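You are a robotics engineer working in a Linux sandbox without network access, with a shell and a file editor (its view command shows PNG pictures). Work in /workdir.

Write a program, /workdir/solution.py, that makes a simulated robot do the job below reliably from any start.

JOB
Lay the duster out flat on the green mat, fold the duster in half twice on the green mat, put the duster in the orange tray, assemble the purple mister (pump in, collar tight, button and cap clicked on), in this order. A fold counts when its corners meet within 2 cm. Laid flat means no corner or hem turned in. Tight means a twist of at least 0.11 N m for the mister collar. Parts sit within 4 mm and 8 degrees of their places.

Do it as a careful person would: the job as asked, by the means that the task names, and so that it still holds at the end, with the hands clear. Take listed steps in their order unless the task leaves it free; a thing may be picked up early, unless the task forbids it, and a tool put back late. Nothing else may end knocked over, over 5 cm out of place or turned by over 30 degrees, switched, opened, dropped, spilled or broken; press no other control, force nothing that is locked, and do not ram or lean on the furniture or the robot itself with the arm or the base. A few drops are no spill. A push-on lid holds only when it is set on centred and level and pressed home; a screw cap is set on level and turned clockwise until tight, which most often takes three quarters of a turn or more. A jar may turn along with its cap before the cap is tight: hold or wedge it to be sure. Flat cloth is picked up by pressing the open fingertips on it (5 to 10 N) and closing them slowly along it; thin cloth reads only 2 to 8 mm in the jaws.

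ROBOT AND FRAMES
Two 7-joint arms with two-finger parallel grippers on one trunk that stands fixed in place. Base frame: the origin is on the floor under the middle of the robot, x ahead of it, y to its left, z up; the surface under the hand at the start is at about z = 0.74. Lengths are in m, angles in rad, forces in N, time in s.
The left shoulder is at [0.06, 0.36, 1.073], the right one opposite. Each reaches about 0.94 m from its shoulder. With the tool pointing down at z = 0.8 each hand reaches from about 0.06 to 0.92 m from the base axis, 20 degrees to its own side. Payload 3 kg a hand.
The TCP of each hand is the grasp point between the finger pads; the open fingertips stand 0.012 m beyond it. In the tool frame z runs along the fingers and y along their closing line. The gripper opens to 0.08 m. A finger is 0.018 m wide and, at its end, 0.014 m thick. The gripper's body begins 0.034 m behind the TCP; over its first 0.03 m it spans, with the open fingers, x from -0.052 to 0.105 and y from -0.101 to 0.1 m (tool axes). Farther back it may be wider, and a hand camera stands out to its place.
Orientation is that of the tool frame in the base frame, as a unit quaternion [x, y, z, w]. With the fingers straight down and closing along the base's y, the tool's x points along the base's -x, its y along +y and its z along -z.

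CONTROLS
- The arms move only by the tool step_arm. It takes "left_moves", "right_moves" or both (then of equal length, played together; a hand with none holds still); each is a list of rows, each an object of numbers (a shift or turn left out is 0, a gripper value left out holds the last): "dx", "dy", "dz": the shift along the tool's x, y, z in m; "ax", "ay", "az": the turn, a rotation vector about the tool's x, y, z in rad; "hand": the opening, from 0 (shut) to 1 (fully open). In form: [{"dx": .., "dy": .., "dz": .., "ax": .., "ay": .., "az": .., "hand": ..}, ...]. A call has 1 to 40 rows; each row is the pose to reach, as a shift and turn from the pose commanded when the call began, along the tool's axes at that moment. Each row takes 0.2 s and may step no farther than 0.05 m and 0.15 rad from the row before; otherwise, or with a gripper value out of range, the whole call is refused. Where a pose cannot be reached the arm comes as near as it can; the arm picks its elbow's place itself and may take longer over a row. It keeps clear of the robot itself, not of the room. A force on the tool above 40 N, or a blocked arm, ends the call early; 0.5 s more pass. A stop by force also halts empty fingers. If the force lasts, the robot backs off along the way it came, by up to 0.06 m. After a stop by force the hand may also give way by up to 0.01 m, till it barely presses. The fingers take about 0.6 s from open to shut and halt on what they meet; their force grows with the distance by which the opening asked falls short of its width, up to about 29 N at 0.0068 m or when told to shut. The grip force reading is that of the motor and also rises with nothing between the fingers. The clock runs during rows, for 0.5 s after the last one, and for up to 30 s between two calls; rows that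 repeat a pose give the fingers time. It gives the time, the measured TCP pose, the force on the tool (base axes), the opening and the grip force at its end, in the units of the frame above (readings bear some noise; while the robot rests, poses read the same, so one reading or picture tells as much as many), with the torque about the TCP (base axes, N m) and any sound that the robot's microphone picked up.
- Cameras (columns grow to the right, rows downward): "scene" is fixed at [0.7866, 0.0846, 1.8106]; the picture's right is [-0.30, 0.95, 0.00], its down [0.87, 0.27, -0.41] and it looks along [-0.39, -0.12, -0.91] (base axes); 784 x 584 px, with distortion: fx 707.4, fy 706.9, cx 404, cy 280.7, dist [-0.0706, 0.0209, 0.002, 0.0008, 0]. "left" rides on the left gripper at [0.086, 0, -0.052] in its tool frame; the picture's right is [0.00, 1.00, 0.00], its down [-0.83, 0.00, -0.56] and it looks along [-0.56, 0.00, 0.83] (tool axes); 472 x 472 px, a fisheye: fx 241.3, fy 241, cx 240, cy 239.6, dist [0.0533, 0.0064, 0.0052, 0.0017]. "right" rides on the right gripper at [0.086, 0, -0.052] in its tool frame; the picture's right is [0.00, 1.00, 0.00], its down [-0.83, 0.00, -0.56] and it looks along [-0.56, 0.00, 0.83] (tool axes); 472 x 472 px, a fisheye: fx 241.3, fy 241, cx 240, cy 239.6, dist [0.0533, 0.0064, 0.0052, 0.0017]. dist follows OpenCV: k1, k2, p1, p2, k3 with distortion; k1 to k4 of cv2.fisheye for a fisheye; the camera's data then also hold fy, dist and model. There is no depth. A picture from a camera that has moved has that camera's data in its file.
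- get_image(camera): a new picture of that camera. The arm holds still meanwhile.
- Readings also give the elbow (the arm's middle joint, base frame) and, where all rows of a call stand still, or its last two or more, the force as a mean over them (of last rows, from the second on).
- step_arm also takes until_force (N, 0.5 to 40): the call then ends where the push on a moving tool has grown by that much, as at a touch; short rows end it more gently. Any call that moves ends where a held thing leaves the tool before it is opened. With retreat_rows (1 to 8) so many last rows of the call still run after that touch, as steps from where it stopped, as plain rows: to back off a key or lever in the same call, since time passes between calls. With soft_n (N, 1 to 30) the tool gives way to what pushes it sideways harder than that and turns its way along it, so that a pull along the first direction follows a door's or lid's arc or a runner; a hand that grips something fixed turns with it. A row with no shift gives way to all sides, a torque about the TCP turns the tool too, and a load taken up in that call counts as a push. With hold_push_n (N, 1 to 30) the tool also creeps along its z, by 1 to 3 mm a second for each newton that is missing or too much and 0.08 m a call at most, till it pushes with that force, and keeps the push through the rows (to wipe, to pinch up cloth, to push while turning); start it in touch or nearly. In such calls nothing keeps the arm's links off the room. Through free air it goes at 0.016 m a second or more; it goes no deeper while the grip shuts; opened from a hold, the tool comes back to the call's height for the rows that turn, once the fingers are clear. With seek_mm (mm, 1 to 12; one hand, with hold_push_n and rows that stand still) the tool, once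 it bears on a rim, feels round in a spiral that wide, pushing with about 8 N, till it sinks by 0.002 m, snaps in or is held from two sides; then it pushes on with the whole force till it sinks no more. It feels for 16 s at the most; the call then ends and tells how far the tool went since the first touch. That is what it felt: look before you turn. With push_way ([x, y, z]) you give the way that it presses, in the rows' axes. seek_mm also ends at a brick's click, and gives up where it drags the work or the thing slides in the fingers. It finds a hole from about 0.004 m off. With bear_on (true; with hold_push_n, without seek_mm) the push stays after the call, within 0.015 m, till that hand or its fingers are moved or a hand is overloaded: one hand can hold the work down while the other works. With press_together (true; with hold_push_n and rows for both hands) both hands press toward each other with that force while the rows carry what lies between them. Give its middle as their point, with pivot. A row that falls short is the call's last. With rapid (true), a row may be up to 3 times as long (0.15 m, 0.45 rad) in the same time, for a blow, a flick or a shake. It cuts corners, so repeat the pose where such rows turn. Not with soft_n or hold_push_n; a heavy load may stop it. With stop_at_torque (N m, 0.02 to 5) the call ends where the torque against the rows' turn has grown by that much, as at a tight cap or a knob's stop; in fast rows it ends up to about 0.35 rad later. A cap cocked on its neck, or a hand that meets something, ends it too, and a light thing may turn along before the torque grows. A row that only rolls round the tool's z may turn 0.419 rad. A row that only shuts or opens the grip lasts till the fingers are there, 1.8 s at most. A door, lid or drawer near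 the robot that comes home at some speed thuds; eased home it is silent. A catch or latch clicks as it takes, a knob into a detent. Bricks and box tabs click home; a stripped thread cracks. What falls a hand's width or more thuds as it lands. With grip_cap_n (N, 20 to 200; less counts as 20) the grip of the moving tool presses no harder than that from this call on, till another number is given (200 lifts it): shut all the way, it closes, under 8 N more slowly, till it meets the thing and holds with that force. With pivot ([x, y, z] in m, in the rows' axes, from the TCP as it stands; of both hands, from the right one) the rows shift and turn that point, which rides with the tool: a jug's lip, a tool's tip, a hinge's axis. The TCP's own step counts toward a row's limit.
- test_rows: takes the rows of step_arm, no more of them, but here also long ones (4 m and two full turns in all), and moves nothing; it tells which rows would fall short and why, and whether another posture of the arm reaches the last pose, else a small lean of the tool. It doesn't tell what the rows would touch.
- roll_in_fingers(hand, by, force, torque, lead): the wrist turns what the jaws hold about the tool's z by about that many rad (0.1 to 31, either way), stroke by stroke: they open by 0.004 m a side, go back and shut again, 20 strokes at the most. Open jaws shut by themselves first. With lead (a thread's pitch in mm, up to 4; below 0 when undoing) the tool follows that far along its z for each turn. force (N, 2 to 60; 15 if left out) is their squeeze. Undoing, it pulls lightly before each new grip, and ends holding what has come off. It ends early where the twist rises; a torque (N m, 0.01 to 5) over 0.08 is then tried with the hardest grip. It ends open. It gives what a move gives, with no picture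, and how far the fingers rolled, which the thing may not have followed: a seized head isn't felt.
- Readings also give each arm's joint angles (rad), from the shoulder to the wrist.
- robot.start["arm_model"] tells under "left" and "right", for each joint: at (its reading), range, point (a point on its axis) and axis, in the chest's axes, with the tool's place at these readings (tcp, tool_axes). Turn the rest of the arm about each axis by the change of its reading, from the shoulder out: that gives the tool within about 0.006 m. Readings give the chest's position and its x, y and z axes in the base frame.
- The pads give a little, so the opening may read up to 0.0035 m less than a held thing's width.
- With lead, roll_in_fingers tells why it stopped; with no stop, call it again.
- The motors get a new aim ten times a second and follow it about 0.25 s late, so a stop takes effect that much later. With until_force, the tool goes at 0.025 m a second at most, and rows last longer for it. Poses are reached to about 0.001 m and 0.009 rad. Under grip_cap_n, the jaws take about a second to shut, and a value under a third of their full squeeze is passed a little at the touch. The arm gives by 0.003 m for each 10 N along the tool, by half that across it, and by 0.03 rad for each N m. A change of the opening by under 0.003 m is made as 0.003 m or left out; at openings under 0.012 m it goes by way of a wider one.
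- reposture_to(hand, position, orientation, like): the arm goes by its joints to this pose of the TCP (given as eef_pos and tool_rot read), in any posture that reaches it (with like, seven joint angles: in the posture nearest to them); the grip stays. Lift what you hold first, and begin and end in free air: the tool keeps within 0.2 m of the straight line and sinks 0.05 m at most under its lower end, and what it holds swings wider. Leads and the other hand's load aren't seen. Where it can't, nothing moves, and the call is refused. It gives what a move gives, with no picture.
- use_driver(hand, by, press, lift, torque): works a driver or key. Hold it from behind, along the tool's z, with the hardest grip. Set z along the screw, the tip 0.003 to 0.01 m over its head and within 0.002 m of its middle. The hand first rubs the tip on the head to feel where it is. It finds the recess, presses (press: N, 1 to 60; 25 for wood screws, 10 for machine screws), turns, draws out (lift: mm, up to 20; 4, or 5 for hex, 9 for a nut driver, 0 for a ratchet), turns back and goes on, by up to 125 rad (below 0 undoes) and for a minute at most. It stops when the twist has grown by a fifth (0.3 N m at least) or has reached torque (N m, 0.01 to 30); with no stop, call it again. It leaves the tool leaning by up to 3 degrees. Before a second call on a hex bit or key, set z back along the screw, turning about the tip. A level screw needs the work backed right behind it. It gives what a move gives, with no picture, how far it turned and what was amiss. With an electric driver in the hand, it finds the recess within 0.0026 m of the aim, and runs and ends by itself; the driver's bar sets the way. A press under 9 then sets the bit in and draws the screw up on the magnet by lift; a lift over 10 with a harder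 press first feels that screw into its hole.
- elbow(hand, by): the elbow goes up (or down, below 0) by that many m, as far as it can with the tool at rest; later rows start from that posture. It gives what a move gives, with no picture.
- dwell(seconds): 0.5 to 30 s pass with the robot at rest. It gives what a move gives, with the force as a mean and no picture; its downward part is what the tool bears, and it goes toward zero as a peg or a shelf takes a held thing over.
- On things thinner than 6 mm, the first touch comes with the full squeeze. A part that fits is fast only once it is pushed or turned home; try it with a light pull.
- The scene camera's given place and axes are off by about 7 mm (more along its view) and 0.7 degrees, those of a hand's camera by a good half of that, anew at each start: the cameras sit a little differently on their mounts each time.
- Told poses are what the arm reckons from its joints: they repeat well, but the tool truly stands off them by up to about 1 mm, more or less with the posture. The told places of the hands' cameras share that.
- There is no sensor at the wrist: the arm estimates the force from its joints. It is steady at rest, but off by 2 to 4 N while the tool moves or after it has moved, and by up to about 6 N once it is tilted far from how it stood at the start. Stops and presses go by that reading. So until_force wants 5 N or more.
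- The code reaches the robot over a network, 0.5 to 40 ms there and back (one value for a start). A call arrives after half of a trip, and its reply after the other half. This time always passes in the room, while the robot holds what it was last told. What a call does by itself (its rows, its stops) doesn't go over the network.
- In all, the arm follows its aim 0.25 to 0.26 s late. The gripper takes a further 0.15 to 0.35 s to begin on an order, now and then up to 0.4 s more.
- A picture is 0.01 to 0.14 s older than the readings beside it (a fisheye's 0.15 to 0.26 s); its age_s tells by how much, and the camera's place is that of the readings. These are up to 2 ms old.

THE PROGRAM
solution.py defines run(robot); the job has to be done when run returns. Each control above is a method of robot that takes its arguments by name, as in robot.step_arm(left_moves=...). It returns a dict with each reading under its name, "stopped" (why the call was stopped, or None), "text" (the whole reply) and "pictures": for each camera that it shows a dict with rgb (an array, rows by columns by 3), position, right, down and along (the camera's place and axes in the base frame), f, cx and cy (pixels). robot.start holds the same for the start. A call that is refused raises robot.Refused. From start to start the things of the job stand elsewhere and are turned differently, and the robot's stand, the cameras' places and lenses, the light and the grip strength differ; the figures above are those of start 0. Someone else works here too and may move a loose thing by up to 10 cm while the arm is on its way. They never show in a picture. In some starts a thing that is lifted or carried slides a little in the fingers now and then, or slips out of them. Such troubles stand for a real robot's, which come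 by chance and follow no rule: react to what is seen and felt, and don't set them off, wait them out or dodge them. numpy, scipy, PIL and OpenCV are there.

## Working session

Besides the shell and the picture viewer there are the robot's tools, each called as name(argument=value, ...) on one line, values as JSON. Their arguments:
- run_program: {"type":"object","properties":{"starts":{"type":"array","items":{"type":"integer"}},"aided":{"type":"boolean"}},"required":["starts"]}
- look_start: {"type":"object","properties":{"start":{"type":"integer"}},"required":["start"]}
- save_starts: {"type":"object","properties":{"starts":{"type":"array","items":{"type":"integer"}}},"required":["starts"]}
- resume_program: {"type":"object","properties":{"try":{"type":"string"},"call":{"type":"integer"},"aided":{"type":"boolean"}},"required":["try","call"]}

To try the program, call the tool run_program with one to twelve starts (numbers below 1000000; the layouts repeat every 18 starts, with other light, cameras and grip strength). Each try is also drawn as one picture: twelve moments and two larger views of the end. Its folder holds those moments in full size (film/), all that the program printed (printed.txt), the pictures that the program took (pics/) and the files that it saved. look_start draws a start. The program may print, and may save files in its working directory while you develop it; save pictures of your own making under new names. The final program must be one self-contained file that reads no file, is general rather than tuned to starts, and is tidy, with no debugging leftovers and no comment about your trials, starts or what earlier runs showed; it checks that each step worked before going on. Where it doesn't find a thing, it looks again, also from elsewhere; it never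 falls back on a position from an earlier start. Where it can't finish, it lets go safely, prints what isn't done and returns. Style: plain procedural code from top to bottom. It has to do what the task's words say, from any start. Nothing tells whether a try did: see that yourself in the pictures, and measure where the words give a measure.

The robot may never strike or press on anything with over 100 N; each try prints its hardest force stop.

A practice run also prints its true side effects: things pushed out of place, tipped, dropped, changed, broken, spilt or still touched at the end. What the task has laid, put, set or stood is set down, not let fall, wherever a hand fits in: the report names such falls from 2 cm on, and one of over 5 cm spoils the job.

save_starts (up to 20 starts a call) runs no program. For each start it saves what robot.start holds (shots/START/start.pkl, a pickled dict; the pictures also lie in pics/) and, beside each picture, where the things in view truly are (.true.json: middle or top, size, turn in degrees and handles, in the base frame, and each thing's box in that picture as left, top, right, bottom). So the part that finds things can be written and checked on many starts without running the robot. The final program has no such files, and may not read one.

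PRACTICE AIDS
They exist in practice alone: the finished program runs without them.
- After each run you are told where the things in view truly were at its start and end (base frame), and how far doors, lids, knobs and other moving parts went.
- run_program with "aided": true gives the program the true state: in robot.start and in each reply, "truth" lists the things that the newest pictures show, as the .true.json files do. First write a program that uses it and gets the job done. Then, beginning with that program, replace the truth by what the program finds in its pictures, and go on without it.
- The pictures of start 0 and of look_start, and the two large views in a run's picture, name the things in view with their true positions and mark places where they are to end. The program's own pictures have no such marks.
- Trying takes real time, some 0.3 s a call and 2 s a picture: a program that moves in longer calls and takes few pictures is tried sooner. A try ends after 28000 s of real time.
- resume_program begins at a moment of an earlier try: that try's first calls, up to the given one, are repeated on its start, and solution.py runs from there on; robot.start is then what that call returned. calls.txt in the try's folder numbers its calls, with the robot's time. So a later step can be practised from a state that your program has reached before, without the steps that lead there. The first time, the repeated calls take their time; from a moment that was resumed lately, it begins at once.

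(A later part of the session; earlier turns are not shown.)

View /workdir/v/a.png

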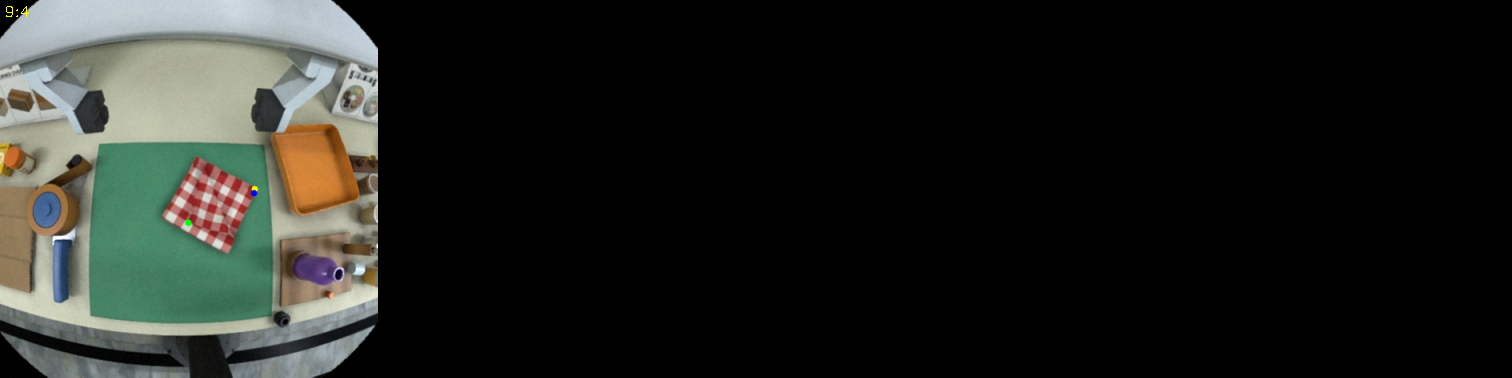

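```bash
cd /workdir && ls src dev && wc -l src/*.py && cat src/50_cloth_move.py
```

```text
dev:
base.py
build.py
cam.py
crop.py
devhead.py
e1.py
e10.py
e11.py
e12.py
e13.py
e14.py
e15.py
e16.py
e17.py
e18.py
e19.py
e2.py
e20.py
e21.py
e22.py
e23.py
e3.py
e30.py
e31.py
e32.py
e33.py
e34.py
e35.py
e36.py
e37.py
e38.py
e39.py
e4.py
e40.py
e5.py
e6.py
e7.py
e8.py
e9.py
f2.sh
f3.sh
k1.py
k2.py
k3.py
k4.py
k5.py
k6.py
lg.sh
looks.sh
m1.py
m2.py
m3.py
m4.py
m5.py
m6.py
m7.py
m8.py
mh.py
ml.sh
mont.py
off.py
old50.py
old50b.py
old50c.py
old50d.py
old50e.py
old50f.py
old50g.py
old50h.py
old50i.py
old70.py
ov.py
own.py
raw.py
show.py
side.py
sl.sh
st.py
sumc.py
t1.py
t10.py
t11.py
t12.py
t13.py
t14.py
t15.py
t16.py
t17.py
t18.py
t19.py
t2.py
t20.py
t21.py
t22.py
t23.py
t3.py
t30.py
t31.py
t4.py
t5.py
t6.py
t7.py
t8.py
t9.py
tell.py
tops.py
x.py
zm.py

src:
10_motion.py
15_hand.py
20_camera.py
30_mat.py
40_cloth_see.py
50_cloth_move.py
60_mister_see.py
70_mister_move.py
  233 src/10_motion.py
   31 src/15_hand.py
  127 src/20_camera.py
  109 src/30_mat.py
   85 src/40_cloth_see.py
  556 src/50_cloth_move.py
  239 src/60_mister_see.py
  466 src/70_mister_move.py
 1846 total
# ---------------------------------------------------------------- handling the duster

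DUSTER = 0.30                   # its side
WIDE = 0.056                    # the opening for a pinch that can be smoothed out again
HEM_INSET, END_INSET = 0.042, 0.02
FLAP = 0.045                    # so much of a pinched hem hangs below the fingertips
TOUCH = MAT_TOP + TIP + 0.002   # the TCP's height with the fingertips on one layer
LIGHT = (0.002, 0.0, -0.002, -0.003)
FIRM = (-0.002, -0.003, -0.0035)
CLUTTER = 0.803                 # beside the mat the hands stay above this height


def at_mat(x, y):
    mat = now["mat"]
    return mat[:2] + x * heading(mat[2]) + y * heading(mat[2] + np.pi / 2)


def is_clear(q):
    """Whether the hand's body keeps off the bottle and above what stands beside the mat."""
    points = body_points(q)
    beside = np.abs((points[:, :2] - now["mat"][:2]) @ heading(now["mat"][2] + np.pi / 2)) > now["mat"][3] + 0.006
    near = np.linalg.norm(points[:, :2] - now["bottle"][:2], axis=1) < 0.036
    return not ((beside & (points[:, 2] < CLUTTER)) | (near & (points[:, 2] < 0.885))).any()


def reachable(hand, q):
    """The pose, leaning as far as the arm needs, and raised so that the hand's body clears the mat."""
    q = leaned_to_reach(hand, q)
    return shifted(q, [0, 0, max(0.0, MAT_TOP + 0.012 - body_points(q)[:, 2].min())])


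def pinch_pose(hand, xy, yaws, pitches=(0.1, 0.0, 0.22, -0.12, -0.25)):
    """The first pose with one of these yaws and pitches in which the hand can pinch at xy; None if there is none."""
    for yaw in yaws:
        for pitch in pitches:
            q = unwound(hand, pose(xy, TOUCH + 0.007 * max(0.0, abs(pitch) - 0.1), yaw, pitch))
            if can_reach(hand, q) and is_clear(q):
                return q
    return None


def corner_pose(hand, tip, along, inward, insets=(END_INSET, HEM_INSET)):
    """The pose on a corner with the fingers closing across its hem; along leads from the tip along that hem."""
    return pinch_pose(hand, tip + insets[0] * along + insets[1] * inward, bearing(along) + np.array([0.0, 0.12, -0.12, 0.24, -0.24]))


def holding(hands, least=0.0011):
    return all(least < opening(hand) < 0.02 for hand in hands)


def press_along(poses, step, widths=None):
    """Fingertips on cloth meet brief jolts; the move is taken up again after them."""
    for _ in range(3):
        if not follow({hand: [q] for hand, q in poses.items()}, step, 0.14, widths, rest=1):
            break


def close_on(poses, heights, width, least=0.0017):
    """Press the open fingertips on the cloth and close them, at each of these heights in turn till all hands have cloth."""
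    empty = list(poses)
    for number, height in enumerate(heights):
        if number:
            set_jaws(dict.fromkeys(empty, width))
        for _ in range(4):
            if max(map(opening, empty)) > 0.014:
                press_along({hand: shifted(poses[hand], [0, 0, height]) for hand in empty if opening(hand) > 0.014}, 0.005)
            if not set_jaws(dict.fromkeys(empty, 0.0))["stopped"]:
                break
        log("PINCH", height, [(hand, float(tool(hand)[2].round(4)), opening(hand), now[hand + "_force"][2]) for hand in empty])  #dev
        empty = [hand for hand in poses if not holding([hand], least)]
        if not empty:
            break
    return holding(poses)


def pinch(poses, heights=FIRM, width=WIDE):
    if any(q is None for q in poses.values()):
        log("MISS no pinch pose", poses)  #dev
        return False
    if travel({hand: shifted(q, [0, 0, 0.04]) for hand, q in poses.items()}, widths=dict.fromkeys(poses, width), rest=1):
        return False
    follow({hand: [shifted(q, [0, 0, 0.012])] for hand, q in poses.items()}, 0.03, 0.14)
    return close_on(poses, heights, width)


def lift(hands, by=0.08):
    return follow({hand: [leaned_to_reach(hand, shifted(tool(hand), [0, 0, by]))] for hand in hands}, 0.04, 0.14)


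def let_go(hands, width=0.04):
    """Open and rise. Shutting and opening once more frees cloth that clings to a pad."""
    set_jaws(dict.fromkeys(hands, width))
    lift(hands)
    set_jaws(dict.fromkeys(hands, 0.0))
    set_jaws(dict.fromkeys(hands, width))


def look_at_duster():
    travel({"right": parking("right")})
    return cloth_view(look_from("left", view_pose("left", now["mat"][:2], 1.14, 0.0, 0.4)))


def hanging_shape(shots, top):
    """The points under the hand at which all the pictures show the duster."""
    line = np.arange(-0.15, 0.15, 0.004)
    points = np.stack(np.meshgrid(top[0] + line, top[1] + line, top[2] - np.arange(0.1, 0.42, 0.004), indexing="ij"), -1)
    votes, empty = 0, False
    for shot in shots:
        red, blue, _ = tints(shot["rgb"])
        woven = grown(closed(opened((red > 0.3) & (blue > -0.2) & (blue < 0.25), 1), 13), 1)
        pixels = project(shot, points)
        seen, hit = in_sight(shot, pixels), sample(woven.astype(np.uint8), pixels) > 0
        votes, empty = votes + (seen & hit), empty | (seen & ~hit)
    labels, count = ndimage.label((votes >= 2) & ~empty, np.ones((3, 3, 3)))
    sizes = np.bincount(labels.ravel())[1:]
    return points[labels == 1 + np.argmax(sizes)] if count and sizes.max() > 300 else None


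def take_any_edge(view, attempt):
    """The left hand pinches the outline: of a heap anywhere, else a little way from a corner."""
    depth = ndimage.distance_transform_edt(view["mask"]) * view["cell"]
    places = cell_places(view)
    middle, ring = places[view["mask"]].mean(0), places[(np.abs(depth - min(0.026, 0.8 * depth.max())) < 0.001) & on_mat(places, 0.015)]
    spots = [tip["at"] + 0.105 * tip[way] for tip in cloth_tips(view) if is_corner(tip) for way in ("ahead", "behind")]
    way = heading((2.2, 1.0, 3.3, 0.2)[attempt % 4])
    spread = cloth_area(view) > 0.4 * DUSTER ** 2
    costs = np.linalg.norm(ring - max(spots, key=lambda spot: spot @ way), axis=1) if spread and spots else -ring @ way
    for spot in ring[np.argsort(costs)[::40]]:
        q = pinch_pose("left", spot, bearing(middle - spot) + np.add.outer([0.0, 0.3, -0.3, 0.7, -0.7, 1.2, -1.2], [0.0, np.pi]).ravel())
        if q is not None:
            return pinch({"left": q}, *((FIRM, 0.045) if spread and attempt else (LIGHT, 0.034)))
    return False


def take_lowest_corner():
    """The left hand hangs the duster up and the right one takes its lowest point, which is a corner."""
    top = leaned_to_reach("left", pose(at_mat(-0.05, 0.0), now["top"], -1.2))
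    move("left", shifted(tool("left"), [0, 0, 0.12]), unwound("left", top), step=0.06)
    if not holding(["left"]):
        return False
    shots = []
    for yaw in (0.6, 2.1, 1.35):
        swing("right", view_pose("right", top[:2], top[2] - 0.23, yaw, -0.75, 0.28))
        set_jaws({"right": FULL_OPEN})
        shots.append(picture("right"))
    shape = hanging_shape(shots, top)
    if shape is None or not holding(["left"]):
        return False
    lowest = shape[:, 2].min()
    tip = shape[shape[:, 2] < lowest + 0.003]
    tip = tip[np.argmin(np.linalg.norm(tip - tip.mean(0), axis=1))]
    grip = shape[(np.abs(shape[:, 2] - lowest - 0.022) < 0.005) & (np.linalg.norm(shape - tip, axis=1) < 0.045)].mean(0)
    log("HANG", top[:3], "lowest", shape[shape[:, 2] < lowest + 0.003].mean(0), "grip", grip, truth("duster"))  #dev
    goal = pose(grip[:2], grip[2], 1.7, now["under"])
    swing("right", shifted(goal, -0.11 * axes(goal)[:, 2] - 0.01 * UP))
    creep("right", shifted(goal, -0.02 * axes(goal)[:, 2] - 0.01 * UP), goal, rest=1)
    set_jaws({"right": 0.0})
    log("TAKEN", opening("left"), opening("right"), truth("duster"))  #dev
    return holding(HANDS)


def held_pair(middle, way, z, span, pitch=0.1):
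    """The two hands' poses, side by side and facing this way, with their cameras outward."""
    return {hand: reachable(hand, pose(middle + SIDE[hand] * span / 2 * heading(way + np.pi / 2), z, way - SIDE[hand] * np.pi / 2, pitch))
            for hand in HANDS}


def move_pair(steps, *limits, hands=HANDS, **options):
    return follow({hand: [unwound(hand, step[hand]) for step in steps] for hand in hands}, *limits, **options)


def hands_apart():
    return float(np.linalg.norm(tool("left")[:3] - tool("right")[:3]))


def laying_arc(start, end, high, low):
    """Places and heights along which hanging cloth is drawn onto a top, its lower end first and always a little taut."""
    return [(start + (end - start) * share, low + (high - low) * (1 - share ** 1.5)) for share in np.linspace(0.0, 1.0, 12)]


def hang_up(there):
    """Both hands lift the duster clear of the mat and bring it to these poses. Tells whether they still hold it."""
    here, there = {hand: tool(hand) for hand in HANDS}, {hand: unwound(hand, there[hand]) for hand in HANDS}
    lines = [(poses["left"] - poses["right"])[:2] for poses in (here, there)]
    ready = []
    for share in np.linspace(0.1, 1.0, 6):
        between = {hand: here[hand] + share * (there[hand] - here[hand]) for hand in HANDS}
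        middle = (between["left"] + between["right"])[:2] / 2
        span = np.linalg.norm(lines, axis=1) @ [1 - share, share]
        half = span / 2 * heading(bearing(lines[0]) + share * wrap(bearing(lines[1]) - bearing(lines[0])))
        ready.append({hand: reachable(hand, np.r_[middle + SIDE[hand] * half, there[hand][2] + 0.05, between[hand][3:]]) for hand in HANDS})
    stop = move_pair(ready + [there], 0.05, 0.2, rest=2)
    log("READY", stop, opening("left"), opening("right"), truth("duster"))  #dev
    return not stop and holding(HANDS)


def pull_taut(most):
    """The hands move apart till the cloth pulls. Returns the span at which it is just slack."""
    half = (tool("left") - tool("right"))[:3] * max(0.0, most / hands_apart() - 1) / 2
    before = hands_apart()  #dev
    follow({hand: [shifted(tool(hand), SIDE[hand] * half)] for hand in HANDS}, 0.003, 0.14, until_force=5)
    log("TAUT", round(before, 4), round(hands_apart(), 4), now["left_force"], now["right_force"], opening("left"), opening("right"))  #dev
    return hands_apart() - 0.005


def lay_down(arc):
    """Both hands follow the arc. Tells whether they still hold the duster."""
    stop = move_pair(arc, 0.045, 0.14)
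    log("LAID", stop, opening("left"), opening("right"), now["left_force"], now["right_force"], truth("duster"))  #dev
    if now.get("peek"): picture("left"); picture("right")  #dev
    return not stop and holding(HANDS)


def put_hem_down(hands, forward):
    """The hem hangs from the pinch as a flap; drawing back on the way down lays it out ahead."""
    steps = ((0.003, 0.017), (0.02, 0.027), (0.04, 0.037))
    follow({hand: [shifted(tool(hand), np.r_[-back * forward, -down]) for back, down in steps] for hand in hands}, 0.012, 0.14)
    let_go(hands, 0.03)


def tug(corners):
    """Shut fingertips press on the very corners and draw them along the mat; corners gives each hand's pose and shift."""
    poses = {hand: q for hand, (q, _) in corners.items()}
    if travel({hand: shifted(q, [0, 0, 0.03]) for hand, q in poses.items()}, 0.9, dict.fromkeys(poses, 0.0), rest=1):
        return
    follow({hand: [shifted(q, [0, 0, 0.01])] for hand, q in poses.items()}, 0.03, 0.14)
    press_along({hand: shifted(q, [0, 0, -0.001]) for hand, q in poses.items()}, 0.005)
    press_along({hand: shifted(q, np.r_[by, -0.001]) for hand, (q, by) in corners.items()}, 0.01)
    log("TUGGED", {h: c[1].round(3) for h, c in corners.items()}, [now[h + "_force"] for h in corners], truth("duster"))  #dev
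    lift(list(poses))


def slack_places(view, drawn):
    """The hem that was drawn this way is slack. Returns for each hand a pose on its corner and the way that this has to go or,
    with the corners in their places, the same for the spot where a hem bows in the most. Returns also how much is amiss."""
    edges = cloth_edges(view, 4)
    if len(edges) < 4:
        return {}, np.inf
    number = int(np.argmax([np.cos(edge["inward"] - drawn) for edge in edges]))
    smooth, _, slack, _ = edges[number:] + edges[:number]
    if min(edge["length"] for edge in edges) < DUSTER - 0.1 or abs(smooth["length"] - DUSTER) > 0.014 or not all(map(is_corner, smooth["tips"])):
        return {}, np.inf
    out, middle = heading(smooth["inward"]), (smooth["tips"][0]["at"] + smooth["tips"][1]["at"]) / 2
    places, amiss = {}, 0.0
    for tip, side in zip(slack["tips"], (-1, 1)):
        aside = heading(smooth["inward"] + side * np.pi / 2)
        hand, need = "left" if aside[1] > 0 else "right", middle + DUSTER * out + DUSTER / 2 * aside - tip["at"]
        places[hand] = (corner_pose(hand, tip["end"], -aside, -out, (0.009, 0.011)), need + 0.004 * (out + aside))
        amiss = max(amiss, need @ out, need @ aside, 0.5 * np.linalg.norm(need))
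    if amiss < 0.009:
        bows = [((edge["tips"][0]["edge"] - edge["tips"][0]["at"]) @ heading(edge["inward"]), edge) for edge in edges]
        bow, edge = max(bows, key=lambda one: one[0].max())
        spot, inward, amiss = edge["tips"][0]["edge"][np.argmax(bow)], heading(edge["inward"]), bow.max()
        hand = "left" if spot[1] > now["mat"][1] - 0.05 else "right"
        yaws = edge["inward"] + np.array([1, -1]) * np.pi / 2
        places = {hand: (pinch_pose(hand, spot + 0.011 * inward, yaws), -(amiss + 0.004) * inward)}
    return (places, amiss) if amiss > 0.008 and all(q is not None for q, _ in places.values()) else ({}, np.inf)


def give_up_grips():
    """Lower whatever the hands hold onto the middle of the mat, and let go."""
    set_jaws({hand: 0.0 if opening(hand) < 0.02 else opening(hand) for hand in HANDS}, 3)
    hand = "left" if holding(["left"]) else "right"
    other = "left" if hand == "right" else "right"
    let_go([other])
    if holding([hand]):
        travel({other: parking(other)}, 1.08)
        steps = [pose(at_mat(x, 0.0), z, -SIDE[hand] * 1.2) for x, z in ((0.06, 1.17), (0.04, 1.0), (-0.06, 0.78))]
< truncated lines 398-429 >
...side * 0.75 * np.pi)) for side in (1, -1))
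    hem = np.roll(rim, -first, 0)[:(last - first) % len(rim)]
    if np.linalg.norm(rim[last] - rim[first]) < 0.19:
        return None
    hem = hem[len(hem) // 5:-len(hem) // 5]
    along = np.linalg.svd(hem - hem.mean(0), full_matrices=False)[2][0]
    along, inward = along * np.sign(along[1]), along[::-1] * [1, -1]
    inward = inward * np.sign(inward @ (rim.mean(0) - hem.mean(0)))
    line = np.arange(-46, 47) * view["cell"]
    offsets = np.stack(np.meshgrid(line, line, indexing="ij"), -1)
    pads = (np.abs(offsets @ along) < END_INSET - 0.002) & (np.abs(offsets @ inward) < HEM_INSET - 0.002)
    places = cell_places(view)
    places = places[(cv2.erode(view["mask"].astype(np.uint8), pads.astype(np.uint8)) > 0) & on_mat(places, 0.012)]
    if len(places) < 100:
        return None
    poses = {hand: pinch_pose(hand, places[np.argmax(places @ (SIDE[hand] * along - inward))],
                              bearing(-SIDE[hand] * along) + np.array([0.0, 0.12, -0.12, 0.24, -0.24])) for hand in HANDS}
    log("HEM", round(float(np.linalg.norm(rim[last] - rim[first])), 3), round(bearing(inward), 2), {h: None if q is None else (q[:2] - now["mat"][:2]).round(3) for h, q in poses.items()})  #dev
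    if any(q is None for q in poses.values()) or np.linalg.norm((poses["left"] - poses["right"])[:2]) < 0.16:
        return None
    return poses


def spread_out(drawn):
    """The hands hold a hem by its ends. They hang the duster up and draw it this way onto the mat, so that the trailing hem lies smooth."""
    ahead = np.cos(drawn)
    start = at_mat(np.clip(now["mat"][0] - 0.2 * ahead, 0.31, 0.845) - now["mat"][0], 0.02)
    if lift(HANDS, 0.12) or not hang_up(held_pair(start, 0.0, 1.0, max(0.2, hands_apart() - 0.012))):
        return False
    span = pull_taut(DUSTER - 0.025)
    if not lay_down([held_pair(middle, 0.0, z, span) for middle, z in laying_arc(start, at_mat(0.09 * ahead, 0.02), 1.0, TOUCH + FLAP)]):
        return False
    put_hem_down(HANDS, heading(drawn))
    return True


def is_square(view, sides, slack):
    """Whether the duster lies on the mat with four clean corners and sides of these lengths."""
    edges = cloth_edges(view)
    lengths = np.sort([edge["length"] for edge in edges])
    return (len(edges) == 4 and all(is_corner(edge["tips"][0]) and edge["stray"] < slack + 0.004 for edge in edges)
            and np.abs(lengths - np.repeat(sorted(sides), 2)).max() < slack and on_mat(cloth_rim(view), -0.004).all())


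def lay_flat():
    """Returns the view of the flat duster, or None."""
    hangings, passes, tugs, drawn, before = 0, 0, 0, None, np.inf
    while True:
        view = look_at_duster()
        show(view)  #dev
        if view is None or is_square(view, (DUSTER, DUSTER), 0.011):
            return view
        spread = drawn is not None and cloth_area(view) > 0.47 * DUSTER ** 2
        places, amiss = slack_places(view, drawn) if spread and tugs < 4 else ({}, np.inf)
        poses = hem_grips(view, drawn) if spread and passes < 5 else None
        if places and amiss < 0.75 * before + 0.008:
            tug(places)
            tugs, before, done = tugs + 1, amiss, True
        elif poses:
            passes, tugs, before = passes + 1, 0, np.inf
            if not pinch(poses) and max(map(opening, HANDS)) < 0.02:
                let_go(HANDS, WIDE)
                continue
            drawn = np.pi - drawn
            done = holding(HANDS) and spread_out(drawn)
        elif hangings < now.get("most", 12):
            hangings, passes, tugs, drawn, before = hangings + 1, 0, 0, 0.0, np.inf
            done = take_any_edge(view, hangings - 1) and take_lowest_corner() and take_second_corner() and spread_out(drawn)
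        else:
            return None
        if not done:
            log("MISS")  #dev
            give_up_grips()
            drawn = None


# ---------------------------------------------------------------- folding

LENGTHWISE = -np.pi / 6         # the way along the duster once it is folded
SCOOP = 0.045                   # so much of an edge is pushed up into the jaws


def fold_once(view):
    """The hands lift the middle line till the halves hang together, and draw them onto the mat."""
    edges = sorted(cloth_edges(view, 4), key=lambda edge: np.sin(edge["inward"]))
    left, right = edge_middle(edges[0]), edge_middle(edges[-1])
    across = unit(left - right)
    if not pinch({"left": pinch_pose("left", left - 0.017 * across, [bearing(-across)]),
                  "right": pinch_pose("right", right + 0.017 * across, [bearing(across)])}, FIRM, 0.045):
        return False
    hang, span, way = MAT_TOP + TIP + DUSTER / 2 - 0.014, hands_apart() - 0.004, LENGTHWISE + np.pi / 2
    if move_pair([held_pair((left + right) / 2, bearing(across) - np.pi / 2, hang + 0.025, span)], 0.04, 0.14):
        return False
    span = pull_taut(span + 0.024) + 0.003
    end = at_mat(np.clip(0.58 - now["mat"][0], -0.006, 0.025), -0.02) + (DUSTER / 4 - 0.022) * heading(way)
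    arc = [held_pair(place, way, z, span) for place, z in laying_arc(end - 0.165 * heading(way), end, hang, TOUCH + 0.006)]
    if not hang_up(arc[0]) or not lay_down(arc[1:]):
        return False
    let_go(HANDS, 0.03)
    return True


def outer_corner(view, spot, outward):
    """Where the outermost edges of the layers meet, and the way that this corner points; it is looked for near this spot and way."""
    rim = cloth_rim(view)
    rim = rim[np.linalg.norm(rim - spot, axis=1) < 0.15]
    if len(rim) < 100:
        return None
    rim = rim[np.linalg.norm(rim - rim[np.argmax(rim @ heading(outward))], axis=1) < 0.085]
    fits = []
    for way in outward + np.arange(-0.4, 0.4, 0.01):
        normals = np.array([heading(way - np.pi / 4), heading(way + np.pi / 4)])
        reach = (rim @ normals.T).max(0)
        fits.append(((reach - rim @ normals.T).min(1).mean(), reach @ normals, way))
    log("CORNER", now["npic"], spot, round(outward, 2), min(fits, key=lambda fit: fit[0]), truth("duster"))  #dev
    return min(fits, key=lambda fit: fit[0])[1:]


def pin_and_set(poses, inward, width):
    """The jaws go slowly to this width, while the finger that lies this way keeps its place. The poses are those for shut jaws."""
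    for _ in range(5):
        rows = {}
        for hand, q in poses.items():
            widths = np.linspace(opening(hand), width, 13)[[*range(13), 12]]
            rows[hand + "_moves"] = [row_to(tool(hand), shifted(q, -was / 2 * inward), aim) for was, aim in zip(widths, widths[1:])]
        if not order("step_arm", **rows)["stopped"]:
            return


def scoop(poses, inward):
    """A pinch takes only the layer that it touches. So one fingertip pins all layers, and the other, on the mat, pushes their edges in."""
    press_along({hand: np.r_[tool(hand)[:2], q[2:]] for hand, q in poses.items()}, 0.005)
    press_along({hand: shifted(q, -opening(hand) / 2 * inward) for hand, q in poses.items()}, 0.005)
    if now.get("peek"): picture("right"); log("DOWN", now["npic"], [(now[h + "_force"], now[h + "_torque"]) for h in poses], truth("duster"))  #dev
    pin_and_set(poses, inward, 0.013)
    if now.get("peek"): picture("right"); log("TENT", now["npic"], [(now[h + "_force"], opening(h)) for h in poses], truth("duster"))  #dev
    return close_on({hand: shifted(q, -0.004 * inward) for hand, q in poses.items()}, [0.0], WIDE)


def held_end(place, z, way, span):
    """The right hand's pose at this place and the left one's beside it, both facing this way. The left one leans away to have room."""
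    poses = {"right": pose(place, z, way + np.pi / 2, -0.06), "left": pose(place + span * heading(way + np.pi / 2), z + 0.002, way - np.pi / 2, -0.46)}
    for lean in np.arange(0.04, 0.4, 0.02):
        leaned = {hand: unwound(hand, shifted(q, np.r_[0, 0, 0, 0, lean * heading(way - np.pi / 2)])) for hand, q in poses.items()}
        if all(stretch(hand, q) < 0.695 for hand, q in leaned.items()):
            break
    return leaned


def fold_again(view):
    """The hands take the near end, both layers of it, and lay it over onto the far end."""
    edges = sorted(cloth_edges(view, 4), key=lambda edge: np.cos(edge["inward"] - LENGTHWISE))
    way, span, corner = edges[-1]["inward"], edges[-1]["length"] - 0.026, edges[0]["tips"][0]["at"]
    ahead, aside = heading(way), heading(way + np.pi / 2)
    start = edges[-1]["tips"][1]["at"] + SCOOP * ahead + 0.014 * aside
    poses = held_end(start, TOUCH - 0.001, way, span)
    above = {hand: shifted(q, np.r_[-(WIDE / 2 + (hand == "right") * 0.008) * ahead, 0.08]) for hand, q in poses.items()}
    if travel({"left": shifted(above["left"], 0.1 * aside), "right": above["right"]}, widths=dict.fromkeys(HANDS, WIDE), rest=1):
        return False
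    if creep("left", above["left"]) or move_pair([{hand: shifted(q, [0, 0, -0.068]) for hand, q in above.items()}], 0.03, 0.14) or not scoop(poses, ahead):
        return False
    if now.get("peek"): picture("right"); log("NECK", now["npic"], tool("left") - poses["left"], tool("right") - poses["right"], truth("duster"))  #dev
    line = corner - 0.056 * ahead + 0.012 * aside - start
    if not lay_down([held_end(start + share * line, TOUCH + up, way, span) for share, up in ((0.02, 0.03), (0.12, 0.07), (0.3, 0.098), (0.5, 0.105), (0.65, 0.1))]):
        return False
    view = cloth_view(picture("right"))
    found = view and outer_corner(view, corner, way - np.pi / 4)
    if not found:
        return False
    way = found[1] + np.pi / 4
    ahead, aside = heading(way), heading(way + np.pi / 2)
    line = found[0] - 0.056 * ahead + 0.012 * aside - start
    arc = [held_end(start + share * line, TOUCH + up, way, span) for share, up in ((0.78, 0.082), (0.9, 0.055), (0.98, 0.025), (1.0, 0.009))]
    if not lay_down(arc):
        return False
    if now.get("peek"): log("SET", now["npic"], tool("right")[:2], *gaps(way), truth("duster"))  #dev
    pin_and_set(arc[-1], -ahead, 0.04)
    if now.get("peek"): picture("right"); log("OPEN", now["npic"], now["right_force"], *gaps(way), truth("duster"))  #dev
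    move_pair([held_end(start + line + by * ahead, TOUCH + up, way, span) for by, up in ((0.04, 0.011), (0.062, 0.008), (0.068, 0.008))], 0.01, 0.14)
    press_along(held_end(start + line + 0.068 * ahead, TOUCH + 0.003, way, span), 0.005)
    log("IRON", now["left_force"], now["right_force"], truth("duster"))  #dev
    order("dwell", seconds=8.0)
    if now.get("peek"): picture("right"); log("SWEPT", now["npic"], now["right_force"], *gaps(way), truth("duster"))  #dev
    follow({"left": [shifted(tool("left"), [0, 0, 0.04]), shifted(tool("left"), np.r_[0.13 * heading(way + 2.0), 0.1])],
            "right": [shifted(tool("right"), [0, 0, 0.04]), shifted(tool("right"), [0, 0, 0.1])]}, 0.04, 0.14)
    return True


# ---------------------------------------------------------------- the tray

TRAY_SIDE, TRAY_RIM, TRAY_FLOOR = 0.21, 0.775, 0.744


def look_for_tray():
    """The tray's middle and turn, or None."""
    spots = [at_mat(0.12, -0.3), at_mat(0.0, -0.5), at_mat(0.15, -0.55), at_mat(0.1, 0.0)]
    for _ in range(6):
        spot = spots.pop(0) if spots else None
        if spot is None:
            break
        view = top_view(look_from("right", view_pose("right", spot, 1.15, 0.0, 0.28, 0.07)), spot, 0.4, TRAY_RIM, 0.002)
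        red, blue, _ = tints(view["rgb"])
        for patch in patches(opened((red > 0.28) & (blue < -0.55) & view["seen"], 4), 1500)[:1]:
            box = to_world(view, cv2.boxPoints(cv2.minAreaRect(outline(patch))))
            log("TRAYBOX", now["npic"], box.mean(0), np.linalg.norm(box - np.roll(box, 1, 0), axis=1), truth("duster tray"))  #dev
            if np.abs(np.linalg.norm(box - np.roll(box, 1, 0), axis=1) - TRAY_SIDE).max() < 0.014:
                return box.mean(0), wrap(4 * bearing(box[1] - box[0])) / 4
            spots.insert(0, box.mean(0))
    return None


def off_tray(points):
    """How far outside the tray's rim these points lie."""
    middle, turn = now["tray"]
    return np.maximum(*(np.abs((points[..., :2] - middle) @ heading(turn + side)) for side in (0.0, np.pi / 2))) - TRAY_SIDE / 2


def over_tray(place, z, way):
    """The right hand's pose with the jaws closing this way, and with the hand's body clear of the rim."""
    q = unwound("right", leaned_to_reach("right", pose(place, z, way + np.pi / 2)))
    points = body_points(q)
    return shifted(q, [0, 0, max(0.0, (np.where(off_tray(points) > -0.02, TRAY_RIM + 0.008, TRAY_FLOOR + 0.02) - points[:, 2]).max())])


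def draw_into_tray(tip, outward):
    """Hung from one hand, the folded duster would collapse. So the right hand takes its four corners together,
    and draws it low over the tray's rim and on to the tray's far corner."""
    middle, turn = now["tray"]
    start = tip - 0.05 * heading(outward)
    for pitch in np.arange(0.0, -0.5, -0.02):
        q = unwound("right", pose(start, TOUCH - 0.0005 - 0.007 * pitch, outward + np.pi / 2, pitch, -0.06))
        if stretch("right", q) < 0.695:
            break
    travel({"left": parking("left")})
    if travel({"right": shifted(q, np.r_[(0.033 + 0.004) * heading(outward), 0.02])}, widths={"right": 0.066}, rest=1) or not scoop({"right": q}, -heading(outward)):
        return False
    if now.get("peek"): picture("right"); log("TNECK", now["npic"], *gaps(outward), truth("duster"))  #dev
    path = [(start + 0.004 * heading(outward), TOUCH + 0.012, outward)]
    for x, y, z, way in ((-0.012, 0.125, 0.796, -1.45), (-0.008, 0.085, 0.796, -1.5), (-0.005, 0.045, 0.78, -1.45), (0.0, 0.0, 0.772, -1.2),
                         (0.014, -0.033, 0.772, -0.75), (0.044, -0.044, 0.772, -0.6), (0.044, -0.044, 0.765, -np.pi / 4)):
        path.append((middle + x * heading(turn) + y * heading(turn + np.pi / 2), z, turn + way))
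    steps = [over_tray(*step) for step in path]
    while now.get("peek") and len(steps) > 2:  #dev
        stop = creep("right", *steps[:2], step=0.02); steps = steps[2:]; picture("right"); log("DRAWN", now["npic"], stop, opening("right"), *gaps(0), truth("duster"))  #dev
    done = not creep("right", *steps, step=0.02) and holding(["right"])
    pin_and_set({"right": steps[-1]}, -heading(turn - np.pi / 4), 0.03)
    if now.get("peek"): picture("right"); log("TOPEN", now["npic"], *gaps(0), truth("duster"))  #dev
    lift(["right"], 0.04)
    if now.get("peek"): picture("right"); log("TFREE", now["npic"], *gaps(0), truth("duster"))  #dev
    spot = middle + 0.095 * heading(turn - np.pi / 4)
    creep("right", over_tray(spot, 0.8, turn - np.pi / 4), width=0.0, rest=3)
    creep("right", over_tray(spot, 0.77, turn - np.pi / 4))
    press_along({"right": over_tray(spot, TRAY_FLOOR + TIP + 0.004, turn - np.pi / 4)}, 0.005)
    if now.get("peek"): picture("right"); log("TPRESS", now["npic"], now["right_force"], *gaps(0), truth("duster"))  #dev
    order("dwell", seconds=8.0)
    lift(["right"])
    return done
```

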